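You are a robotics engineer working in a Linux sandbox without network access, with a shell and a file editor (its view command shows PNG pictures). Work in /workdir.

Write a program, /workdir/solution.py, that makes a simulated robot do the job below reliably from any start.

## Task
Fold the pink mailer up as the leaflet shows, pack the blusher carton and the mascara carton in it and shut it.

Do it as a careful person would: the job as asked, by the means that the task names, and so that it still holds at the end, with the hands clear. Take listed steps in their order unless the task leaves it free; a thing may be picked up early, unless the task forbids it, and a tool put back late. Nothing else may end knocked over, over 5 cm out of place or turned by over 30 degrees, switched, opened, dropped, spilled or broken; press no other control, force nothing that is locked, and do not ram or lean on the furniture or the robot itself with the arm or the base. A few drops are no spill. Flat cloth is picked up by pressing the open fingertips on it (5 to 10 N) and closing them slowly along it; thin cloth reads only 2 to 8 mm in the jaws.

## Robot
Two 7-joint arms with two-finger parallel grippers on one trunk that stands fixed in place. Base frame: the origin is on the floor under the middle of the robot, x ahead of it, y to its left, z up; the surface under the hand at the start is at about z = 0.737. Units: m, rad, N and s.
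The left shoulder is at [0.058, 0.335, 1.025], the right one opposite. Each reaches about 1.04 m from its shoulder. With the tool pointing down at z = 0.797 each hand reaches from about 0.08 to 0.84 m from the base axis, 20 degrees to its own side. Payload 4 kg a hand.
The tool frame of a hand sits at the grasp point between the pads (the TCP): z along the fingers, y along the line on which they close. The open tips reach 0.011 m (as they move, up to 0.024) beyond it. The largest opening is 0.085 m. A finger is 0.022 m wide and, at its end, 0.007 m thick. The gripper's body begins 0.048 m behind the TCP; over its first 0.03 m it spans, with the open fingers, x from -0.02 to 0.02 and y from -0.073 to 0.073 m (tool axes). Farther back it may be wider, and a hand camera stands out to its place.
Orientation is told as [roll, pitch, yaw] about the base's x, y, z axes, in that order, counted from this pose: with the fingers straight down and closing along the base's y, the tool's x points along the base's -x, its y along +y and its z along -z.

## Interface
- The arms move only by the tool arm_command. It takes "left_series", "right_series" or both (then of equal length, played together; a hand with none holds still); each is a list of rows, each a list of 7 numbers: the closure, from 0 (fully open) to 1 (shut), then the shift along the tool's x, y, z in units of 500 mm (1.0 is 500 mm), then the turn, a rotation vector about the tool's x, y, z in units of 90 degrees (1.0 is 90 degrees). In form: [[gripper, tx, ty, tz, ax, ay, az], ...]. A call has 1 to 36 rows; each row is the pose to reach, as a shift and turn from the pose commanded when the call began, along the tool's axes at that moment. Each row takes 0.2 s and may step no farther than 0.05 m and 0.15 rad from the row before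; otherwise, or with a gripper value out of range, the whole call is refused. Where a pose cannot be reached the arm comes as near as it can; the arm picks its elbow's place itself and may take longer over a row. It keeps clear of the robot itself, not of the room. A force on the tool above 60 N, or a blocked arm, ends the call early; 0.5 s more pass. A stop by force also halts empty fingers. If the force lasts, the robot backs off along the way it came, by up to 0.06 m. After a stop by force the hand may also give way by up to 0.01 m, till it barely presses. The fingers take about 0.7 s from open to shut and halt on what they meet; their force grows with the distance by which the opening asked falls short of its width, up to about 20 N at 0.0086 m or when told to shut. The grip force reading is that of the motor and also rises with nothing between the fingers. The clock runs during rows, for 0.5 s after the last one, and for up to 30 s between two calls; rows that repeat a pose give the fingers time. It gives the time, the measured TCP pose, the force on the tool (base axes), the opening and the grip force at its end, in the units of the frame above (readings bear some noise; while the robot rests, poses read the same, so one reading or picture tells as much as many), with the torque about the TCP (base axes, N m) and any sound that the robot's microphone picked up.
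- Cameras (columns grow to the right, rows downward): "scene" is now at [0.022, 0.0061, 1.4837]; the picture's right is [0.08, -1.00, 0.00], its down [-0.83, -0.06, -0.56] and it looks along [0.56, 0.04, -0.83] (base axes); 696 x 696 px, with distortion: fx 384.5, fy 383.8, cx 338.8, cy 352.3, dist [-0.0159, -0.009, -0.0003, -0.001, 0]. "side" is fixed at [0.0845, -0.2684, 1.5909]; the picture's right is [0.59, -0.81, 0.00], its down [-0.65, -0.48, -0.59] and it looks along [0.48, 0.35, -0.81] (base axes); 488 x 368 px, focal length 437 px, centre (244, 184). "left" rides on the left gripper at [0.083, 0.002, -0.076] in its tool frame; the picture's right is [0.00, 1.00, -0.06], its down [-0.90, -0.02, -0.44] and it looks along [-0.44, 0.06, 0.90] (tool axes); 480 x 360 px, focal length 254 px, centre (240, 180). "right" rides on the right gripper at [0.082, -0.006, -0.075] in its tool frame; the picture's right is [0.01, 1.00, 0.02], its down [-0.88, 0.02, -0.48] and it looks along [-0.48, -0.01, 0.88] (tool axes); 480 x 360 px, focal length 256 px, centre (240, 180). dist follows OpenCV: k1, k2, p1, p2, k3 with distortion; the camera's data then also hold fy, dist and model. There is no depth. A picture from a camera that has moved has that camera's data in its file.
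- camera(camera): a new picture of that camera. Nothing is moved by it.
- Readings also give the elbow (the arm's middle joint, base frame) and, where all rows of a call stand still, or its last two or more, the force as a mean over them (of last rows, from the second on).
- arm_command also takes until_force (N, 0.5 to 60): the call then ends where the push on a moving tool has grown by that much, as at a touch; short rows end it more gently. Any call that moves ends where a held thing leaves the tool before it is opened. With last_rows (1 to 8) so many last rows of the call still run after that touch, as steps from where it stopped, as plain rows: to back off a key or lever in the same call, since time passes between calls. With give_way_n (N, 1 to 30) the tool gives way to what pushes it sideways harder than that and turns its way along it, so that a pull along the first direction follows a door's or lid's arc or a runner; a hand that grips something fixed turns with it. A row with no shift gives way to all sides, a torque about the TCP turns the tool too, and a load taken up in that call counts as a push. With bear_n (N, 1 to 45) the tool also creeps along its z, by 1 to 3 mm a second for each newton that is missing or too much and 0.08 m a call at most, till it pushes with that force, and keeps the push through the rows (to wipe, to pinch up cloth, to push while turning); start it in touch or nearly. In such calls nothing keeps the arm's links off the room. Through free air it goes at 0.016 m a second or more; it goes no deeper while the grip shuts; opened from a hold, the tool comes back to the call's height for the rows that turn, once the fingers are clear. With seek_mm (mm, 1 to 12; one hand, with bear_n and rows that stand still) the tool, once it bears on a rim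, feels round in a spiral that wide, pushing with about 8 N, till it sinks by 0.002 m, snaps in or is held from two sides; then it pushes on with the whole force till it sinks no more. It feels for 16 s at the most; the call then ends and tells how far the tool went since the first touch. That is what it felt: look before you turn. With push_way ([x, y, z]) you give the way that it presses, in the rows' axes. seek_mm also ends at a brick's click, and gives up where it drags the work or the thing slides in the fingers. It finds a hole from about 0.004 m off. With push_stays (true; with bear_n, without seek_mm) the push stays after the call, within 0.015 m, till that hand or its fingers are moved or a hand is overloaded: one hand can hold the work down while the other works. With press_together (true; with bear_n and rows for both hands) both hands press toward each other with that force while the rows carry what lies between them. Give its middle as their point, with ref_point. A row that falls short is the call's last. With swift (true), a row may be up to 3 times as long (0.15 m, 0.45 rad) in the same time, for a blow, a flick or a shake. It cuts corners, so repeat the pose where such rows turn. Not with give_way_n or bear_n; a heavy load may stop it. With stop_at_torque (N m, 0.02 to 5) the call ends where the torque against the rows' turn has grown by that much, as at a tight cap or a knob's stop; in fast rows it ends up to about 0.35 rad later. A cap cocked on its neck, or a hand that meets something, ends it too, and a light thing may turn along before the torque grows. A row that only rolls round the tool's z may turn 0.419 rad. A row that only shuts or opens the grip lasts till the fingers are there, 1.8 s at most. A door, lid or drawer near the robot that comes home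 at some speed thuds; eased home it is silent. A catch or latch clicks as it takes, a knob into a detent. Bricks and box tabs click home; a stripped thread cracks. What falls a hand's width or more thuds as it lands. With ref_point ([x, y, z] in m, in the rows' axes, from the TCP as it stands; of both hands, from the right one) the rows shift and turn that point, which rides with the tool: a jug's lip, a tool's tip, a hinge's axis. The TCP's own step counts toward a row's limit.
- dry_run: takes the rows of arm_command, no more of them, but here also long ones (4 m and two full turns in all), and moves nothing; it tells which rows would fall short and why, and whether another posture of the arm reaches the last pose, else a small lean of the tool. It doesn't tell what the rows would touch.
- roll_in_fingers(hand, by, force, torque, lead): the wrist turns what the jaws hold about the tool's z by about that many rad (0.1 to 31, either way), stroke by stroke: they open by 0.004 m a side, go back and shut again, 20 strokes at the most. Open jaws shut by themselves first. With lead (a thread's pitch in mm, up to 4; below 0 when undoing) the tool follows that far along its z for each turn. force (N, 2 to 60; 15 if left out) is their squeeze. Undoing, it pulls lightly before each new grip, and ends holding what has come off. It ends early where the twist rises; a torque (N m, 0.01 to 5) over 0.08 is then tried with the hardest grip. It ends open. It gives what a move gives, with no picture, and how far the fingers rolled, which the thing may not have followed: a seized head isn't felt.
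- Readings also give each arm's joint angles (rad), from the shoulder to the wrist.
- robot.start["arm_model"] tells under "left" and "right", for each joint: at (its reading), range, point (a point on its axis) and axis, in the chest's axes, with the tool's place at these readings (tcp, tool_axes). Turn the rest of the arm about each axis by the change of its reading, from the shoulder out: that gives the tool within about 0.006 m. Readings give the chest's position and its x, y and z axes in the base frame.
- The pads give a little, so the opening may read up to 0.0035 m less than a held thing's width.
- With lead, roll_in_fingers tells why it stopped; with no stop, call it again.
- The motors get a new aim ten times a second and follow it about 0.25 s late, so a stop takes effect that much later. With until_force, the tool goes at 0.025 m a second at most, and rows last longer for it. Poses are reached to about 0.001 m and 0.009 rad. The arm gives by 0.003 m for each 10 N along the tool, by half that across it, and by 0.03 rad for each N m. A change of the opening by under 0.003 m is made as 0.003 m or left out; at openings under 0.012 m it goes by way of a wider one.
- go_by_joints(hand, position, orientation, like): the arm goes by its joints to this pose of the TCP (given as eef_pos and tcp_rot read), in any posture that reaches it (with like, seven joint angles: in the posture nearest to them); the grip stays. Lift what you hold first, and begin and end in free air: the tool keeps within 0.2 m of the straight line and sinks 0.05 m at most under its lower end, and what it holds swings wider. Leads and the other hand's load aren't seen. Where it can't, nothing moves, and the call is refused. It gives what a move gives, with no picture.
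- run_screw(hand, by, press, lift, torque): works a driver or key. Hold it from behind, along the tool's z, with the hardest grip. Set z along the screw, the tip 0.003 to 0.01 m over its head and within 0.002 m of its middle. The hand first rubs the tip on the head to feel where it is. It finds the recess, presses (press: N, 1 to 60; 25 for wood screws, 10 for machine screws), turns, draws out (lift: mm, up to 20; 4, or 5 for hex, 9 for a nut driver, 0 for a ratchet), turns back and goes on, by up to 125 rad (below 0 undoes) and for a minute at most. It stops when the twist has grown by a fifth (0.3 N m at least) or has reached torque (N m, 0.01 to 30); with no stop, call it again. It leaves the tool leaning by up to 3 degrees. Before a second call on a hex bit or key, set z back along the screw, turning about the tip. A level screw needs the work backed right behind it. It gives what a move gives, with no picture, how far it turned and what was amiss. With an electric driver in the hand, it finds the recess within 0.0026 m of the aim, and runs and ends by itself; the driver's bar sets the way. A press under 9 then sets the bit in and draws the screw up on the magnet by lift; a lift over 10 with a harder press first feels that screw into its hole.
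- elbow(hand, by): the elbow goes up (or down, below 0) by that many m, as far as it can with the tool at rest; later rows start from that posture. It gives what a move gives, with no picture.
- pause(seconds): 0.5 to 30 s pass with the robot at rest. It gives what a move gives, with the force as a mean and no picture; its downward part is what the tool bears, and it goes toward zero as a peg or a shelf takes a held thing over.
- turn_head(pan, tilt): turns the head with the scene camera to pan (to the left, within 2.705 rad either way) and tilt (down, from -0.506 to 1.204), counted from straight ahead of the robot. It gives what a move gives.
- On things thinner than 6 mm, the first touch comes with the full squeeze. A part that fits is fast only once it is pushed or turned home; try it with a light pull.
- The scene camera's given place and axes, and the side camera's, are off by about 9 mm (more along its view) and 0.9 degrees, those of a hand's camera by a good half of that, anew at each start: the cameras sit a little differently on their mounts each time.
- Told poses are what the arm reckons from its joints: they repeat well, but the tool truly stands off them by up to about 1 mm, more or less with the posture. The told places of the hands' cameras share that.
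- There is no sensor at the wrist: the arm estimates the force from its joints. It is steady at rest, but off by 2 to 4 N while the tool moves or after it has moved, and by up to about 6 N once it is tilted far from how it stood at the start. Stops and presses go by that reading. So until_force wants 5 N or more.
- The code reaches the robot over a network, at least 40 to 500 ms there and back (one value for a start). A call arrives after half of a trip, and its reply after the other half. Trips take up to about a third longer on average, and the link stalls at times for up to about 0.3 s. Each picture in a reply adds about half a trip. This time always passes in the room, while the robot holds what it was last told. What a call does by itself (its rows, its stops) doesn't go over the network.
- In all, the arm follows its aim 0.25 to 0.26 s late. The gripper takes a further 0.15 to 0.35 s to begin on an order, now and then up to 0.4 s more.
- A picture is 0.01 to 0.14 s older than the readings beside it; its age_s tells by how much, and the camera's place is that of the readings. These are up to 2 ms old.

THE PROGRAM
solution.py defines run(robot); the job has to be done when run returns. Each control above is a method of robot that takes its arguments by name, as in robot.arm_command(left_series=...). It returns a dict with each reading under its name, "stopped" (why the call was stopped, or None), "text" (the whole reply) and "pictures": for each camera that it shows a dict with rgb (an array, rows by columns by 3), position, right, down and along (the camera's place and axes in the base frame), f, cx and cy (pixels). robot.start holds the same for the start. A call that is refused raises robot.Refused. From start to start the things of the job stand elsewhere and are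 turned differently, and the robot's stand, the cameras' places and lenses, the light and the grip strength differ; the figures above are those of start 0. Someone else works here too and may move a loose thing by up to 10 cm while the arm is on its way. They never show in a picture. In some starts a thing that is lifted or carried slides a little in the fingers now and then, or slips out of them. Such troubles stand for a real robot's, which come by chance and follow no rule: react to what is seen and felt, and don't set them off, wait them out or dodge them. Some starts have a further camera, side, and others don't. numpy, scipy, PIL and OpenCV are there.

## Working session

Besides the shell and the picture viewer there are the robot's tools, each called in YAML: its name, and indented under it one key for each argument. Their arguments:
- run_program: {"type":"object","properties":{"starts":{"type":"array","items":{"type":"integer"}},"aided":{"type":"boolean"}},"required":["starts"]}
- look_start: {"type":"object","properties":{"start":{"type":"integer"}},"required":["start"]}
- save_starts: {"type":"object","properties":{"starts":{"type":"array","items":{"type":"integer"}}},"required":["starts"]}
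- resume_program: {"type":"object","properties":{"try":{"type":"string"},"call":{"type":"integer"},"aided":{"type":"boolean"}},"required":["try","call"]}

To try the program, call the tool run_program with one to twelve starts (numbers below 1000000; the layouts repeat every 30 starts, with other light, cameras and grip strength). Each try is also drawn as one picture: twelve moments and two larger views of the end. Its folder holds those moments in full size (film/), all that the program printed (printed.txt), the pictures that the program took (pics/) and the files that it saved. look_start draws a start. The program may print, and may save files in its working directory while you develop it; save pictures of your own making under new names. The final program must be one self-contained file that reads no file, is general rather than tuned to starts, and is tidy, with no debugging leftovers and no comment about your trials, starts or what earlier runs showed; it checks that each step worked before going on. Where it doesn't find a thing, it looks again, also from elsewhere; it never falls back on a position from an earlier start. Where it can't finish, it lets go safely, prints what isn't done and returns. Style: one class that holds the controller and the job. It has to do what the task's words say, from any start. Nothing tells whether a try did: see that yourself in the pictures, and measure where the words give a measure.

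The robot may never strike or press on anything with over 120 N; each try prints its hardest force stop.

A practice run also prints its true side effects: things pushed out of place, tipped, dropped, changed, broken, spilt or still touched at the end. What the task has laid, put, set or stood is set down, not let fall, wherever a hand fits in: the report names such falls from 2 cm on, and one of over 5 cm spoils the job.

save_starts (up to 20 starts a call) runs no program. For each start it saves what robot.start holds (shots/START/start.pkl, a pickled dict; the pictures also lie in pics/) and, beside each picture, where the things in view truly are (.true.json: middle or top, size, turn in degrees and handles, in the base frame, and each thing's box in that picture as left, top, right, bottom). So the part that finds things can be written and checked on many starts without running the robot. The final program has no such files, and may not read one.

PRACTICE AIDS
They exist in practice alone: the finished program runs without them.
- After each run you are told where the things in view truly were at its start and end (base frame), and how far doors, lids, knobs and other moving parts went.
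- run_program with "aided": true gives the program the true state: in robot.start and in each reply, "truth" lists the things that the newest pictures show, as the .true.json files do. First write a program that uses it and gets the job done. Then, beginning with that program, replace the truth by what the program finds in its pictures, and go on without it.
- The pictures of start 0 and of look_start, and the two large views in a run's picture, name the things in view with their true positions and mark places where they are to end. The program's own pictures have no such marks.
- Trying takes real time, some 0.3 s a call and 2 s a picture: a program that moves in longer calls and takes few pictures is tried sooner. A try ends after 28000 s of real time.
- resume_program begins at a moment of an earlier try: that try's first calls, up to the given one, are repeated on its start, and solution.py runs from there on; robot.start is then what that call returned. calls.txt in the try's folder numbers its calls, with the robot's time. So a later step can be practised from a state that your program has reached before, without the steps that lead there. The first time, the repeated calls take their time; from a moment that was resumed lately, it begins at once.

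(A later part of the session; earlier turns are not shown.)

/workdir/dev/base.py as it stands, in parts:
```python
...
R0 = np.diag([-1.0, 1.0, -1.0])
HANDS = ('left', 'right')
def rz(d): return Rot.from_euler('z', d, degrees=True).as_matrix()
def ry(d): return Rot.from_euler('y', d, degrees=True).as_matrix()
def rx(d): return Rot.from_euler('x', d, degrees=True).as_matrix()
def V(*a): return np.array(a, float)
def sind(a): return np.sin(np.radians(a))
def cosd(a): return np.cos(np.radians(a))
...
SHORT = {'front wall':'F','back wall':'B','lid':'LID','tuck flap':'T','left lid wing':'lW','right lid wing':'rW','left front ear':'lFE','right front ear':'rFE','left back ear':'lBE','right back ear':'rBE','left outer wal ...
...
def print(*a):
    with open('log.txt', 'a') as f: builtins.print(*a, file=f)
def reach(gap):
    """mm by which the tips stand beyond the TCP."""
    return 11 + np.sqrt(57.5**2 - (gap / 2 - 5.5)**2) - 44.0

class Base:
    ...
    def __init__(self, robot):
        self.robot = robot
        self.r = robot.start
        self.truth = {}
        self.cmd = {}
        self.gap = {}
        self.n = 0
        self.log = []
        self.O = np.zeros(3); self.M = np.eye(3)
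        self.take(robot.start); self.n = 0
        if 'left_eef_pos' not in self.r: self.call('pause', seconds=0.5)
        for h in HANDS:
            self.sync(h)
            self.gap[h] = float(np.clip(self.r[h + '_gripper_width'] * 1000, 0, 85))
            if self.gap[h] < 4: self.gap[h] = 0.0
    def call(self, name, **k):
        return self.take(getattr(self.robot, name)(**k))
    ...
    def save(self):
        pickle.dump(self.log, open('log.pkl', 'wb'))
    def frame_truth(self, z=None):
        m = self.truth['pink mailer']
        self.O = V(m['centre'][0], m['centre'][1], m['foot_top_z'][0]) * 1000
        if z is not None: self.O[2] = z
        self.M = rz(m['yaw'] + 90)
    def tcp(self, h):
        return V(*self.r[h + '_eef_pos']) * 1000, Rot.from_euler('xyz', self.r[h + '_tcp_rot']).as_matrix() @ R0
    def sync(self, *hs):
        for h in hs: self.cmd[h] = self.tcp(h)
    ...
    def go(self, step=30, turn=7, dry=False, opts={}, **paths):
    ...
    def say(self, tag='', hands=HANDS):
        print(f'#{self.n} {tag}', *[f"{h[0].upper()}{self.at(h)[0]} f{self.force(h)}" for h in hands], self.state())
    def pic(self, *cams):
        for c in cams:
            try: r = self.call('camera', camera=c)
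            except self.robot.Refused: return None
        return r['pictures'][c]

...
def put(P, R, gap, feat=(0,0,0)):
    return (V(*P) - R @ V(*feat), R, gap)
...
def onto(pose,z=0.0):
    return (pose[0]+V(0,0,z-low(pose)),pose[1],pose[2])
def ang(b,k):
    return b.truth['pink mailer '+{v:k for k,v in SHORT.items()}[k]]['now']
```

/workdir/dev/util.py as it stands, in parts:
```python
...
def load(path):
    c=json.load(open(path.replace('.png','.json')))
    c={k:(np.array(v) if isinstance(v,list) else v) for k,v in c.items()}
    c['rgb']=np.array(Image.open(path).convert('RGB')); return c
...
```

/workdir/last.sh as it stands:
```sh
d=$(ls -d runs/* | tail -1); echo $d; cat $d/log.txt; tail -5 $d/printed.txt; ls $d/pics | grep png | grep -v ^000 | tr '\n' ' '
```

resume_program:
  try: "008_start7"
  call: 14
  aided: true

```text
start 7: the program ran to its end; ended at 219 s after 28 calls; force stops 0; side effects: mailer is still touched; picture: runs/010_start7/film.png
truly, at the start (base frame, m): pink mailer middle [0.413, 0.0, 0.733], turned -85.0 degrees; blusher carton middle [0.576, -0.409, 0.74], turned -77.0 degrees; pink mailer inside top [0.417, 0.0, 0.734], turned -85.0 degrees; mascara carton middle [0.556, 0.193, 0.74], turned 144.0 degrees; pink mailer left back ear middle [0.485, 0.114, 0.733], turned to 0.0 degrees (shut 90.0, open 0.0); pink mailer left lid wing middle [0.568, 0.114, 0.733], turned to 0.0 degrees (shut 90.0, open 0.0); pink mailer left wall top middle [0.399, 0.154, 0.733], turned to -0.0 degrees (shut 90.0, open 0.0); pink mailer right inner wall middle [0.429, -0.188, 0.733], turned to -0.0 degrees (shut 90.0, open 0.0); pink mailer left inner wall middle [0.396, 0.188, 0.733], turned to -0.0 degrees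 (shut 90.0, open 0.0); pink mailer left outer wall middle [0.402, 0.12, 0.733], turned to -0.0 degrees (shut 90.0, open 0.0); pink mailer right wall top middle [0.426, -0.154, 0.733], turned to -0.0 degrees (shut 90.0, open 0.0); pink mailer back wall middle [0.496, 0.007, 0.733], turned to -0.0 degrees (shut 90.0, open 0.0); pink mailer lid middle [0.577, 0.014, 0.733], turned to -0.0 degrees (shut 90.0, open 0.0); pink mailer right outer wall middle [0.423, -0.12, 0.733], turned to -0.0 degrees (shut 90.0, open 0.0); pink mailer right back ear middle [0.504, -0.1, 0.733], turned to 0.0 degrees (shut 90.0, open 0.0); pink mailer tuck flap middle [0.654, 0.021, 0.733], turned to -0.0 degrees (shut 90.0, open 0.0)
truly, at the end (base frame, m): pink mailer middle [0.421, -0.003, 0.733], turned -82.0 degrees; blusher carton middle [0.576, -0.409, 0.74], turned -77.0 degrees; pink mailer inside top [0.425, -0.002, 0.734], turned -82.0 degrees; mascara carton middle [0.557, 0.193, 0.74], turned 145.0 degrees; pink mailer front wall middle [0.364, -0.011, 0.764], turned to 79.9 degrees (shut 90.0, open 0.0); pink mailer back wall middle [0.503, 0.009, 0.733], turned to 0.0 degrees (shut 90.0, open 0.0); pink mailer right front ear middle [0.379, -0.117, 0.762], turned to -1.0 degrees (shut 90.0, open 0.0); pink mailer left back ear middle [0.486, 0.115, 0.733], turned to 0.0 degrees (shut 90.0, open 0.0); pink mailer left outer wall middle [0.404, 0.116, 0.733], turned to 0.0 degrees (shut 90.0, open 0.0); pink mailer left front ear middle [0.349, 0.096, 0.762], turned to -1.0 degrees (shut 90.0, open 0.0); pink mailer lid middle [0.584, 0.021, 0.733], turned to -0.0 degrees (shut 90.0, open 0.0); pink mailer left wall top middle [0.399, 0.151, 0.733], turned to -0.0 degrees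 (shut 90.0, open 0.0); pink mailer right back ear middle [0.517, -0.098, 0.733], turned to 0.1 degrees (shut 90.0, open 0.0); pink mailer right outer wall middle [0.438, -0.121, 0.733], turned to 0.0 degrees (shut 90.0, open 0.0); pink mailer left lid wing middle [0.569, 0.12, 0.733], turned to 0.0 degrees (shut 90.0, open 0.0); pink mailer left inner wall middle [0.394, 0.184, 0.733], turned to -0.0 degrees (shut 90.0, open 0.0)
truly, parts that move: pink mailer left back ear turns from 90 (shut) to 0 (open) degrees: 0 at the start, 0 to 0.1 on the way, 0 at the end; pink mailer left lid wing turns from 90 (shut) to 0 (open) degrees: 0 at the start, 0 to 0 on the way, 0 at the end; pink mailer left wall top turns from 90 (shut) to 0 (open) degrees: -0 at the start, -0 to -0 on the way, -0 at the end; pink mailer right inner wall turns from 90 (shut) to 0 (open) degrees: -0 at the start, -0 to -0 on the way, -0 at the end; pink mailer left inner wall turns from 90 (shut) to 0 (open) degrees: -0 at the start, -0 to -0 on the way, -0 at the end; pink mailer left outer wall turns from 90 (shut) to 0 (open) degrees: -0 at the start, -0 to 0.2 on the way, 0 at the end; pink mailer right wall top turns from 90 (shut) to 0 (open) degrees: -0 at the start, -0 to -0 on the way, -0 at the end; pink mailer back wall turns from 90 (shut) to 0 (open) degrees: -0 at the start, -0 to -0 on the way, 0 at the end
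```

```bash
cd /workdir; sh last.sh
```

```text
runs/010_start7
#3 0 R[-31.1 -24.7  38.4] f[-5.9 -2.1  1.8] F=133.2 | box [0. 0. 2.] y0 t0
#4 back F=67.3 | box [0. 0. 2.] y0 t0
#5 0 R[-29.7 -24.9  38.9] f[-4.2 -2.1  1.4] F=133.9 | box [0. 0. 2.] y0 t0
#6 back F=70.9 | box [0. 0. 2.] y0 t0
#7 0 R[-29.1 -25.3  38.8] f[-5.4 -2.3  1.9] F=134.3 | box [0. 0. 2.] y0 t0
#8 back F=73.4 | box [0. 0. 2.] y0 t0
#9 0 R[-29.3 -25.   39.3] f[-5.8 -2.8  0. ] F=134.0 | box [0. 0. 2.] y0 t0
#10 back F=75.0 | box [0. 0. 2.] y0 t0
#11 0 R[-28.8 -25.2  38.8] f[-5.  -1.8  3.3] F=134.8 lFE=-0.7 rFE=-0.7 | box [-1.1 -0.9  2. ] y0 t0
#12 back F=76.2 lFE=-0.8 rFE=-0.8 | box [-1.1 -0.9  2. ] y0 t0
#13 0 R[-29.3 -25.3  38.7] f[-5.8 -2.4  2.1] F=134.4 lFE=-0.8 rFE=-0.8 | box [-1.1 -0.9  2. ] y0 t0
#14 back F=77.1 lFE=-0.8 rFE=-0.8 | box [-1.1 -0.9  2. ] y0 t0
#16 30 R[-29.7 -25.1  38.8] f[-4.8 -0.5  0.4] F=134.4 lFE=-0.8 rFE=-0.8 | box [-1.1 -0.9  2. ] y0 t0
#17 back F=79.7 lFE=-0.8 rFE=-0.8 | box [-1.1 -0.9  2. ] y0 t0
#19 30 R[-29.7 -25.2  39.4] f[-3.4 -1.6  1.6] F=134.1 lFE=-0.7 rFE=-0.7 | box [-1.1 -0.9  2. ] y0 t0
#20 back F=79.7 lFE=-0.7 rFE=-0.7 | box [-1.1 -0.9  2. ] y0 t0
#23 60 R[-29.6 -25.1  39.1] f[-5.4 -2.8  0.1] F=134.5 lFE=-0.8 rFE=-0.8 | box [-1.3 -1.8  2. ] y0 t0
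#24 back F=79.8 lFE=-0.8 rFE=-0.8 | box [-1.3 -1.8  2. ] y0 t0
#25 0 R[-29.7 -24.8  38.8] f[-6.2 -0.1  1.3] F=134.5 lFE=-0.8 rFE=-0.8 | box [-1.3 -1.8  2. ] y0 t0
#26 back F=79.8 lFE=-0.8 rFE=-0.8 | box [-1.3 -1.8  2. ] y0 t0
#27 0 R[-29.4 -24.8  38.9] f[-6.6 -2.7  3.6] F=134.8 lFE=-0.9 rFE=-0.9 | box [-1.3 -1.8  2. ] y0 t0
#28 back F=79.9 lFE=-1.0 rFE=-1.0 | box [-1.3 -1.8  2. ] y0 t0
ls: cannot access 'runs/010_start7/pics': No such file or directory
```

```bash
cd /workdir
cat > dev/model.py <<'E'
import numpy as np
from scipy.spatial.transform import Rotation as Rot
def sym(h): return h+[(u,-v) for u,v in h[::-1]]
P={}
P['base']=(None,None,None,sym([(-51.5,88),(51.5,88)]))
P['F']=('base',(-51.5,0),(0,1),sym([(-51.5,84.7),(-114,84.7),(-114,11),(-108.5,9.5),(-104.5,5.5),(-103,0.1)]))
P['B']=('base',(51.5,0),(0,-1),sym([(51.5,84.7),(114,84.7)]))
P['LID']=('B',(114,0),(0,-1),sym([(114,77),(213.5,77)]))
P['T']=('LID',(213.5,0),(0,-1),sym([(213.5,72.5),(252,72.5),(261,70),(268,63),(271,54)]))
for s,c in ((1,'l'),(-1,'r')):
    m=lambda pts:[(u,s*v) for u,v in pts]
    ear=[(55,84.7),(55,127),(59,131),(97,131),(110.5,108),(112,84.7)]
    P[c+'FE']=('F',(0,s*84.7),(s,0),m([(-u,v) for u,v in ear]))
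    P[c+'BE']=('B',(0,s*84.7),(s,0),m(ear))
    P[c+'W']=('LID',(0,s*77),(s,0),m([(116,77),(118,87),(122.5,97),(129,106),(139,116),(150,124.5),(161,131),(190.5,131),(209.5,77)]))
    P[c+'O']=('base',(0,s*88),(s,0),m([(-53,88),(53,88),(53,151.5),(-53,151.5)]))
    P[c+'T']=(c+'O',(0,s*151.5),(s,0),m([(-50,151.5),(50,151.5),(50,157.7),(-50,157.7)]))
    P[c+'I']=(c+'T',(0,s*157.7),(s,0),m([(-50,157.7),(50,157.7),(46,220),(9,220),(8,222.5),(-8,222.5),(-9,220),(-46,220)]))
def frames(ang):
    T={}
    for k,(par,piv,ax,poly) in P.items():
        if par is None: T[k]=(np.eye(3),np.zeros(3)); continue
        R=Rot.from_rotvec(np.r_[ax,0]*np.radians(ang.get(k,0))).as_matrix(); p=np.r_[piv,1.5]
        Rp,tp=T[par]; T[k]=(Rp@R, Rp@(p-R@p)+tp)
    return T
def prism(poly,z0,z1):
    a=np.array([(*p,z0) for p in poly]); b=np.array([(*p,z1) for p in poly]); n=len(poly)
    return [a,b]+[np.array([a[i],a[(i+1)%n],b[(i+1)%n],b[i]]) for i in range(n)]
def box_faces(ang):
    out=[]
    for k,(R,t) in frames(ang).items():
        for i,f in enumerate(prism(P[k][3],0,3)): out.append((f@R.T+t,(230,130,170) if i==0 else (250,190,210) if i==1 else (120,60,80)))
    return out
def gripper_parts(g):
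    """convex prisms (y,z outline, half width x) in the tip frame"""
    y=g/2; ext=np.sqrt(57.5**2-(y-5.5)**2); zb=-(44.5+ext)  # spring-link pivot
    a=np.arcsin((y-5.5)/57.5); d=np.radians(40)-a
    cy,cz=30.6+31.5*np.cos(d)+4.1*np.sin(d), zb-6+31.5*np.sin(d)-4.1*np.cos(d)
    parts=[]
    for s in (1,-1):
        m=lambda pts:[(s*a,b) for a,b in pts]
        parts+=[(m([(y,0),(y+7.3,0),(y+8,-37.5),(y,-37.5)]),11),
         (m([(y+7.5,-18),(y+14,-30),(y+31,-50),(y+26,-57),(y+2,-48),(y+2,-37)]),13.5),
         (m([(y+1.5,-42),(y+12,-39),(19,zb-4),(7,zb)]),19.5),
         (m([(y+20,-48),(y+31,-50),(cy+6,cz),(cy,cz-7),(30,zb-12),(30,zb)]),13.5)]
    parts+=[([(-37.5,zb),(-20,zb+13),(20,zb+13),(37.5,zb),(37.5,zb-70),(-37.5,zb-70)],35),([(-45,zb-70),(45,zb-70),(45,zb-280),(-45,zb-280)],43)]
    out=[[f[:,[2,0,1]] for f in prism(p,-w,w)] for p,w in parts]
    zc=-76-(ext-33)
    out.append([f[:,[2,0,1]] for f in prism([(-15,zc-20),(15,zc-20),(15,zc+5),(-15,zc+5)],70,100)])
    return out
def gripper_faces(pose,col):
    p,R,g=pose
    return [(f@R.T+np.asarray(p),col) for part in gripper_parts(g) for f in part]
def render(faces,az,el,ctr=(30,0,70),S=1.5,W=640,H=520):
    import cv2
    a,e=np.radians([az,el]); fw=np.array([np.cos(a)*np.cos(e),np.sin(a)*np.cos(e),-np.sin(e)]); rt=np.array([np.sin(a),-np.cos(a),0]); dn=np.cross(fw,rt)
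    im=np.full((H,W,3),245,np.uint8); Z=np.full((H,W),1e9); X,Y=np.meshgrid(np.arange(W),np.arange(H))
    for f,col in faces:
        q=(f-np.array(ctr))@np.array([rt,dn,fw]).T*S+[W/2,H/2,0]
        n=np.cross(q-q.mean(0),np.roll(q,-1,0)-q.mean(0)).sum(0)
        if np.linalg.norm(n)<1e-6: continue
        n/=np.linalg.norm(n)
        if abs(n[2])<0.02: continue
        m=np.zeros((H,W),np.uint8); pts=(q[:,:2]*16).astype(np.int32); cv2.fillPoly(m,[pts],1,shift=4); cv2.polylines(m,[pts],True,2,shift=4)
        i=np.nonzero(m); z=np.clip((n@q[0]-n[0]*i[1]-n[1]*i[0])/n[2],q[:,2].min(),q[:,2].max())
        k=z<Z[i]; i=(i[0][k],i[1][k]); Z[i]=z[k]
        im[i]=np.array(col)*(0.65+0.35*abs(n[2]))*np.where(m[i]==2,0.6,1)[:,None]
    return im
def views(ang,hands,off=(0,0,0),cams=((0,0),(90,0),(25,35)),**k):
    R=Rot.from_euler('z',off[2],degrees=True).as_matrix()
    faces=[(f@R.T+[off[0],off[1],0],c) for f,c in box_faces(ang)]
    for i,h in enumerate(hands):
        if h is not None: faces+=gripper_faces(h,[(120,150,220),(130,200,140)][i])
    return np.hstack([render(faces,a,e,**k) for a,e in cams])
E
cat > dev/view.py <<'E'
import sys,pickle,glob; sys.path.insert(0,'dev')
from base import *; from model import *; from PIL import Image; import cv2
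d=sorted(glob.glob('runs/*'))[-1] if sys.argv[1]=='-' else glob.glob(f'runs/{sys.argv[1]}*')[0]
log=pickle.load(open(d+'/log.pkl','rb')); want=[int(a) for a in sys.argv[2:]]
tr={}; rows=[]
for n,r in enumerate(log):
    for t in r.get('truth') or []: tr[t['name']]=t
    if 'left_eef_pos' in r: rr=r
    if n in want:
        m=tr['pink mailer']; O=V(*m['centre'][:2],m['foot_top_z'][0])*1000; M=rz(m['yaw']+90)
        a={v:tr['pink mailer '+k]['now'] for k,v in SHORT.items() if 'pink mailer '+k in tr}
        hs=[]
        for h in HANDS:
            R=Rot.from_euler('xyz',rr[h+'_tcp_rot']).as_matrix()@R0; g=rr[h+'_gripper_width']*1000
            hs.append((M.T@(V(*rr[h+'_eef_pos'])*1000+R[:,2]*reach(g)-O),M.T@R,g))
        im=views(a,hs,W=520,H=400,S=1.3,ctr=(40,0,110)); cv2.putText(im,str(n),(5,20),0,0.7,(0,0,0)); rows.append(im)
Image.fromarray(np.vstack(rows)).save('v/a.png')
E
cat >> dev/base.py <<'E'
def tool(out=0, back=0, spin=0, yaw=0): return rz(yaw) @ ry(back) @ rx(-out) @ rz(spin) @ R0
FL = np.diag([1.0, -1.0, 1.0])
def mir(h, w):
    if h == 'left': return w
    if isinstance(w, tuple): return (FL @ V(*w[0]), FL @ w[1] @ FL, w[2])
    return [mir(h, x) for x in w]
def other(h): return 'left' if h == 'right' else 'right'
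def mv(b, h, w, **k): return b.go(**{h: mir(h, w)}, **k)
def mv2(b, h, w, w2, **k): return b.go(**{h: mir(h, w), other(h): mir(other(h), w2)}, **k)
def up(w, *d): return (V(*w[0]) + (V(*d) if len(d) == 3 else V(0, 0, d[0])), w[1], w[2])
def gp(w, g): return (w[0], w[1], g)
E
cat > dev/e5.py <<'E'
def lidpt(B,L,r,v,n=0):
    return V(51.5+62.5*cosd(B)+r*cosd(B+L)-n*sind(B+L), v, 1.5+62.5*sind(B)+r*sind(B+L)+n*cosd(B+L))
def backwall(b,h):
    g=80; c1=(11,-g/2,0); c2=(-11,-g/2,0)   # inner (rising) and outer corner of the far finger's pad
    hold=((-39,40,-2),tool(30,-8),0)
    E=V(206,88,0); N=V(cosd(19.6),sind(19.6),0)
    R1=tool(0,3.5,90,14)
    w=onto(put(E+7*N,R1,g,c1),-0.3)
    mv2(b,h,up(w,60),up(hold,70)); b.sync(*HANDS)
    mv2(b,h,up(w,10),up(hold,20)); mv2(b,h,w,hold,step=5); b.say('down')
    mv(b,h,onto(put(E-4.5*N,R1,g,c1),-0.3),step=4); b.say('pre')
    path=[onto(put(E-5*N,tool(a,3.5+a/10,90,14),g,c1),0) for a in (8,16,24)]
    mv(b,h,path,turn=8.4); b.say('roll',[h])
    C=path[-1][0]+path[-1][1]@V(*c2); v=C[1]; r=95.5-(v-77)*0.355
    print(C,r)
    for B,L,pre,e in ((0,5,4,8),(0,15,4,8),(0,25,3,8),(5,33,2,8),(20,35,2,9),(40,35,2,12),(65,28,2,16)):
        yaw=np.degrees(np.arctan(0.355*cosd(B+L)))+2
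        mv(b,h,put(lidpt(B,L,r,v,-1.5)-V(pre,0,e),tool(24,6,90,yaw),g,c2),step=10); b.say((B,L),[h])
    R=tool(24,0,90)
    mv(b,h,[(lidpt(80,10,62,104)-V(18,0,0),R,40),(lidpt(90,0,56,102),R,12),(lidpt(90,0,56,102),R,12)],step=8); b.say('fork',[h])
    mv(b,h,[(lidpt(90,0,56,102),R,0)]*4); b.say('pinch')
    b.pic('scene')
    for B in (110,125,135,141,147):
        mv(b,h,[(lidpt(B,90-B,56,102),R,0)],step=5); b.say(B)
    b.call('pause',seconds=15); b.say('held')
    mv(b,h,[(lidpt(B,90-B,56,102),R,0) for B in (135,120,105)],step=8); b.say('ret')
    w=(lidpt(100,-20,56,102),R,80)
    mv(b,h,[w,w,up(w,0,30,70)],step=15); b.say('free')
    b.pic('scene')
def main(b):
    b.frame_truth()
    backwall(b,'right')
E
cat dev/base.py dev/e5.py > solution.py
```

```text
(no output)
```

run_program:
  starts: [7]
  aided: true

```text
start 7: the program ran to its end; ended at 51 s after 24 calls; force stops 0; side effects: mailer is still touched; picture: runs/011_start7/film.png
truly, at the start (base frame, m): pink mailer middle [0.413, 0.0, 0.733], turned -85.0 degrees; blusher carton middle [0.576, -0.409, 0.74], turned -77.0 degrees; pink mailer inside top [0.417, 0.0, 0.734], turned -85.0 degrees; mascara carton middle [0.556, 0.193, 0.74], turned 144.0 degrees; pink mailer left back ear middle [0.485, 0.114, 0.733], turned to 0.0 degrees (shut 90.0, open 0.0); pink mailer left lid wing middle [0.568, 0.114, 0.733], turned to 0.0 degrees (shut 90.0, open 0.0); pink mailer left wall top middle [0.399, 0.154, 0.733], turned to -0.0 degrees (shut 90.0, open 0.0); pink mailer right inner wall middle [0.429, -0.188, 0.733], turned to -0.0 degrees (shut 90.0, open 0.0); pink mailer left inner wall middle [0.396, 0.188, 0.733], turned to -0.0 degrees (shut 90.0, open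 0.0); pink mailer left outer wall middle [0.402, 0.12, 0.733], turned to -0.0 degrees (shut 90.0, open 0.0); pink mailer right wall top middle [0.426, -0.154, 0.733], turned to -0.0 degrees (shut 90.0, open 0.0); pink mailer back wall middle [0.496, 0.007, 0.733], turned to -0.0 degrees (shut 90.0, open 0.0); pink mailer lid middle [0.577, 0.014, 0.733], turned to -0.0 degrees (shut 90.0, open 0.0); pink mailer right outer wall middle [0.423, -0.12, 0.733], turned to -0.0 degrees (shut 90.0, open 0.0); pink mailer right back ear middle [0.504, -0.1, 0.733], turned to 0.0 degrees (shut 90.0, open 0.0); pink mailer tuck flap middle [0.654, 0.021, 0.733], turned to -0.0 degrees (shut 90.0, open 0.0)
truly, at the end (base frame, m): pink mailer middle [0.411, -0.002, 0.733], turned -86.0 degrees; blusher carton middle [0.576, -0.409, 0.74], turned -77.0 degrees; pink mailer inside top [0.415, -0.002, 0.734], turned -86.0 degrees; mascara carton middle [0.556, 0.193, 0.74], turned 144.0 degrees; pink mailer front wall middle [0.328, -0.007, 0.733], turned to 1.2 degrees (shut 90.0, open 0.0); pink mailer left front ear middle [0.323, 0.1, 0.733], turned to 0.0 degrees (shut 90.0, open 0.0); pink mailer left outer wall middle [0.403, 0.118, 0.733], turned to 0.4 degrees (shut 90.0, open 0.0); pink mailer left wall top middle [0.401, 0.153, 0.733], turned to -0.0 degrees (shut 90.0, open 0.0); pink mailer left back ear middle [0.485, 0.111, 0.733], turned to 0.0 degrees (shut 90.0, open 0.0); pink mailer back wall middle [0.494, 0.003, 0.733], turned to 0.8 degrees (shut 90.0, open 0.0); pink mailer left inner wall middle [0.399, 0.186, 0.733], turned to -0.0 degrees (shut 90.0, open 0.0); pink mailer right front ear middle [0.336, -0.115, 0.733], turned to 0.0 degrees (shut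 90.0, open 0.0); pink mailer right outer wall middle [0.419, -0.122, 0.733], turned to 0.3 degrees (shut 90.0, open 0.0); pink mailer right back ear middle [0.499, -0.104, 0.733], turned to 0.0 degrees (shut 90.0, open 0.0); pink mailer right wall top middle [0.421, -0.157, 0.733], turned to -0.0 degrees (shut 90.0, open 0.0); pink mailer left lid wing middle [0.568, 0.108, 0.743], turned to -0.0 degrees (shut 90.0, open 0.0)
truly, parts that move: pink mailer left back ear turns from 90 (shut) to 0 (open) degrees: 0 at the start, 0 to 0 on the way, 0 at the end; pink mailer left lid wing turns from 90 (shut) to 0 (open) degrees: 0 at the start, 0 to 0 on the way, -0 at the end; pink mailer left wall top turns from 90 (shut) to 0 (open) degrees: -0 at the start, -0 to -0 on the way, -0 at the end; pink mailer right inner wall turns from 90 (shut) to 0 (open) degrees: -0 at the start, -0 to -0 on the way, -0 at the end; pink mailer left inner wall turns from 90 (shut) to 0 (open) degrees: -0 at the start, -0 to -0 on the way, -0 at the end; pink mailer left outer wall turns from 90 (shut) to 0 (open) degrees: -0 at the start, -0 to 0.5 on the way, 0.4 at the end; pink mailer right wall top turns from 90 (shut) to 0 (open) degrees: -0 at the start, -0 to -0 on the way, -0 at the end; pink mailer back wall turns from 90 (shut) to 0 (open) degrees: -0 at the start, -0 to 17 on the way, 0.8 at the end
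```

```bash
cd /workdir; sh last.sh
```

```text
runs/011_start7
#3 down L[-38.4  40.3   4.9] f[-2.2  5.  17.7] R[170.4 -91.5   3.1] f[-2.2 -1.5  0.8]  | box [0. 0. 2.] y0 t0
#4 pre L[-38.4  40.2   4.9] f[-2.2  5.  18.1] R[160.7 -88.1   3.5] f[ 1.4 -3.  -0.6]  | box [0. 0. 2.] y0 t0
#5 roll R[159.4 -86.9   9.7] f[-4.  -2.  -1.5]  | box [-1.   0.1  2. ] y0 t0
[195.5 105.6   0.8] 85.34656553919773
#6 (0, 5) R[161.8 -82.4   9.1] f[-2.  -2.3  1.2]  | box [-1.   0.1  2. ] y0 t0
#7 (0, 15) R[159.8 -83.7  22.7] f[ 0.8 -2.2 -4.2] B=3.3 LID=2.1 rW=2.1 | box [-1.1 -0.9  2. ] y0 t0
#8 (0, 25) R[156.6 -84.7  37. ] f[ 1.9 -2.9 -1.9] F=1.3 B=5.7 LID=4.4 rW=3.9 | box [-1.1 -0.9  3. ] y0 t1
#9 (5, 33) R[148.1 -87.5  59.8] f[ 3.2 -5.5 -0.1] F=2.2 B=10.3 LID=9.2 rW=7.1 | box [-2.1 -0.8  4. ] y-1 t2
#10 (20, 35) R[124.7 -90.6  91.4] f[ 2.5 -6.5 -1.5] F=1.3 B=17.0 LID=24.2 rW=16.5 lO=0.5 rO=0.5 | box [-2.2 -1.8  3. ] y-1 t1
#11 (40, 35) R[ 83.1 -91.1 119.4] f[-2.7 -1.4 -0.6] F=1.2 B=0.8 rW=4.2 | box [-2.2 -1.8  2. ] y-1 t0
#12 (65, 28) R[ 33.5 -95.6 135.6] f[-3.5 -2.7  0.3] F=1.2 B=0.8 | box [-2.2 -1.8  2. ] y-1 t0
#13 fork R[  51.2 -102.9  119.2] f[-5.1 -1.7  0.5] F=1.2 B=0.8 rW=4.2 | box [-2.2 -1.8  2. ] y-1 t0
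#14 pinch L[-39.6  40.    4.9] f[-4.4  3.4 18.9] R[  51.  -103.1  119.6] f[-5.1 -1.7  0.5] F=1.2 B=0.8 rW=4.2 | box [-2.2 -1.8  2. ] y-1 t0
#16 110 L[-39.7  39.9   4.9] f[-4.6  3.5 19.4] R[  30.  -103.2  115.5] f[-1.6 -2.6 -1. ] F=1.2 B=0.8 | box [-2.2 -1.8  2. ] y-1 t0
#17 125 L[-39.7  39.9   4.9] f[-4.3  3.2 18.7] R[  15.2 -103.8  107.8] f[-1.6 -1.8 -0.5] F=1.2 B=0.8 | box [-2.2 -1.8  2. ] y-1 t0
#18 135 L[-39.6  39.9   4.9] f[-4.5  3.4 19.2] R[   7.2 -103.4  100.3] f[-1.7 -1.4  0.3] F=1.2 B=0.8 | box [-2.2 -1.8  2. ] y-1 t0
#19 141 L[-39.6  39.9   4.9] f[-4.4  3.2 18.9] R[   2.6 -103.5   95.8] f[-2.8 -0.4  0.8] F=1.2 B=0.8 | box [-2.2 -1.8  2. ] y-1 t0
#20 147 L[-39.6  39.9   4.9] f[-4.3  3.1 18.9] R[  -1.2 -103.3   90.6] f[-4.7 -1.3  0.6] F=1.2 B=0.8 | box [-2.2 -1.8  2. ] y-1 t0
#21 held L[-39.4  39.7   4.9] f[-4.2  2.7 18.8] R[  -1.  -103.4   91. ] f[-4.6 -1.6  0.3] F=1.2 B=0.8 | box [-2.2 -1.8  2. ] y-1 t0
#22 ret L[-39.4  39.7   4.9] f[-4.3  2.8 19.1] R[  35.4 -102.8  117.1] f[-4.3 -1.5 -2.4] F=1.2 B=0.8 | box [-2.2 -1.8  2. ] y-1 t0
#23 free L[-39.4  39.7   4.9] f[-4.   2.8 18.9] R[  49.9 -133.1  188.1] f[-2.5 -0.2 -0.6] F=1.2 B=0.8 | box [-2.2 -1.8  2. ] y-1 t0
019_scene.png 031_scene.png 
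```

```bash
cd /workdir; python3 dev/view.py - 5 9 10; python3 -c "
import pickle
L=pickle.load(open('runs/011_start7/log.pkl','rb'))
for n in range(2,13): print(n,L[n]['right_gripper_width'],L[n]['right_gripper_force'],L[n]['right_tcp_rot'],L[n]['right_force'],L[n]['left_force'],L[n]['right_joint angles'])
for t in L[10]['truth']: print(t['name'],t.get('centre'),t.get('pivot'),t.get('now'))
"
```

```text
2 0.0824 0.0 [-0.063, -0.005, -1.724] [-1.9, 0.2, -0.1] [-0.7, 0.0, 0.4] [0.168, 1.084, -0.571, 1.19, 0.536, 1.068, 0.651]
3 0.0824 0.3 [-0.061, -0.005, -1.725] [-2.1, -1.7, 0.8] [-2.6, 4.8, 17.7] [0.169, 1.096, -0.564, 1.201, 0.543, 1.045, 0.646]
4 0.0824 0.3 [-0.06, -0.005, -1.724] [1.7, -2.9, -0.6] [-2.6, 4.8, 18.1] [0.173, 1.079, -0.562, 1.241, 0.543, 1.023, 0.625]
5 0.0819 0.0 [-0.106, 0.41, -1.765] [-3.8, -2.3, -1.5] [-3.7, 3.9, 18.5] [-0.183, 1.114, -0.789, 1.477, 0.44, 0.681, 0.846]
6 0.0824 1.4 [-0.105, 0.417, -1.899] [-1.8, -2.5, 1.2] [-3.8, 3.4, 18.7] [-0.161, 1.073, -0.735, 1.543, 0.415, 0.564, 0.719]
7 0.0824 0.8 [-0.108, 0.415, -1.885] [1.0, -2.1, -4.2] [-4.1, 3.3, 18.8] [-0.173, 1.054, -0.754, 1.538, 0.407, 0.602, 0.733]
8 0.0829 2.6 [-0.103, 0.415, -1.867] [2.1, -2.7, -1.9] [-3.7, 3.3, 18.6] [-0.183, 1.03, -0.771, 1.543, 0.401, 0.627, 0.742]
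9 0.0832 3.7 [-0.098, 0.412, -1.831] [3.7, -5.2, -0.1] [-4.4, 3.3, 19.3] [-0.204, 0.99, -0.803, 1.555, 0.393, 0.674, 0.766]
10 0.0813 3.4 [-0.101, 0.41, -1.761] [3.1, -6.3, -1.5] [-5.1, 3.3, 19.2] [-0.255, 0.942, -0.883, 1.587, 0.401, 0.749, 0.794]
11 0.0803 0.0 [-0.11, 0.41, -1.651] [-2.6, -1.6, -0.6] [-4.9, 3.0, 19.0] [-0.307, 0.885, -0.962, 1.656, 0.38, 0.81, 0.864]
12 0.0803 0.0 [-0.108, 0.41, -1.541] [-3.3, -3.0, 0.3] [-4.9, 3.0, 19.1] [-0.368, 0.827, -1.033, 1.766, 0.367, 0.824, 0.925]
pink mailer [0.411, -0.002, 0.734] None None
blusher carton [0.576, -0.409, 0.74] None None
pink mailer inside None None None
mascara carton [0.556, 0.193, 0.74] None None
pink mailer right lid wing [0.561, -0.091, 0.792] [0.562, -0.069, 0.786] 16.5
pink mailer front wall [0.328, -0.007, 0.733] [0.359, -0.005, 0.733] 1.3
pink mailer left front ear [0.322, 0.1, 0.733] [0.321, 0.078, 0.733] 0.0
pink mailer left outer wall [0.403, 0.118, 0.734] [0.405, 0.087, 0.734] 0.5
pink mailer right back ear [0.497, -0.104, 0.744] [0.498, -0.081, 0.745] 0.0
pink mailer lid [0.559, 0.008, 0.788] [0.522, 0.006, 0.754] 24.2
pink mailer left wall top [0.4, 0.153, 0.734] [0.401, 0.149, 0.734] -0.0
pink mailer tuck flap [0.616, 0.012, 0.84] [0.595, 0.01, 0.821] -0.0
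pink mailer left back ear [0.483, 0.111, 0.744] [0.487, 0.088, 0.745] 0.0
pink mailer back wall [0.492, 0.004, 0.744] [0.462, 0.002, 0.735] 17.0
pink mailer left inner wall [0.398, 0.187, 0.735] [0.4, 0.156, 0.734] -0.0
pink mailer right outer wall [0.418, -0.121, 0.734] [0.416, -0.09, 0.734] 0.5
```

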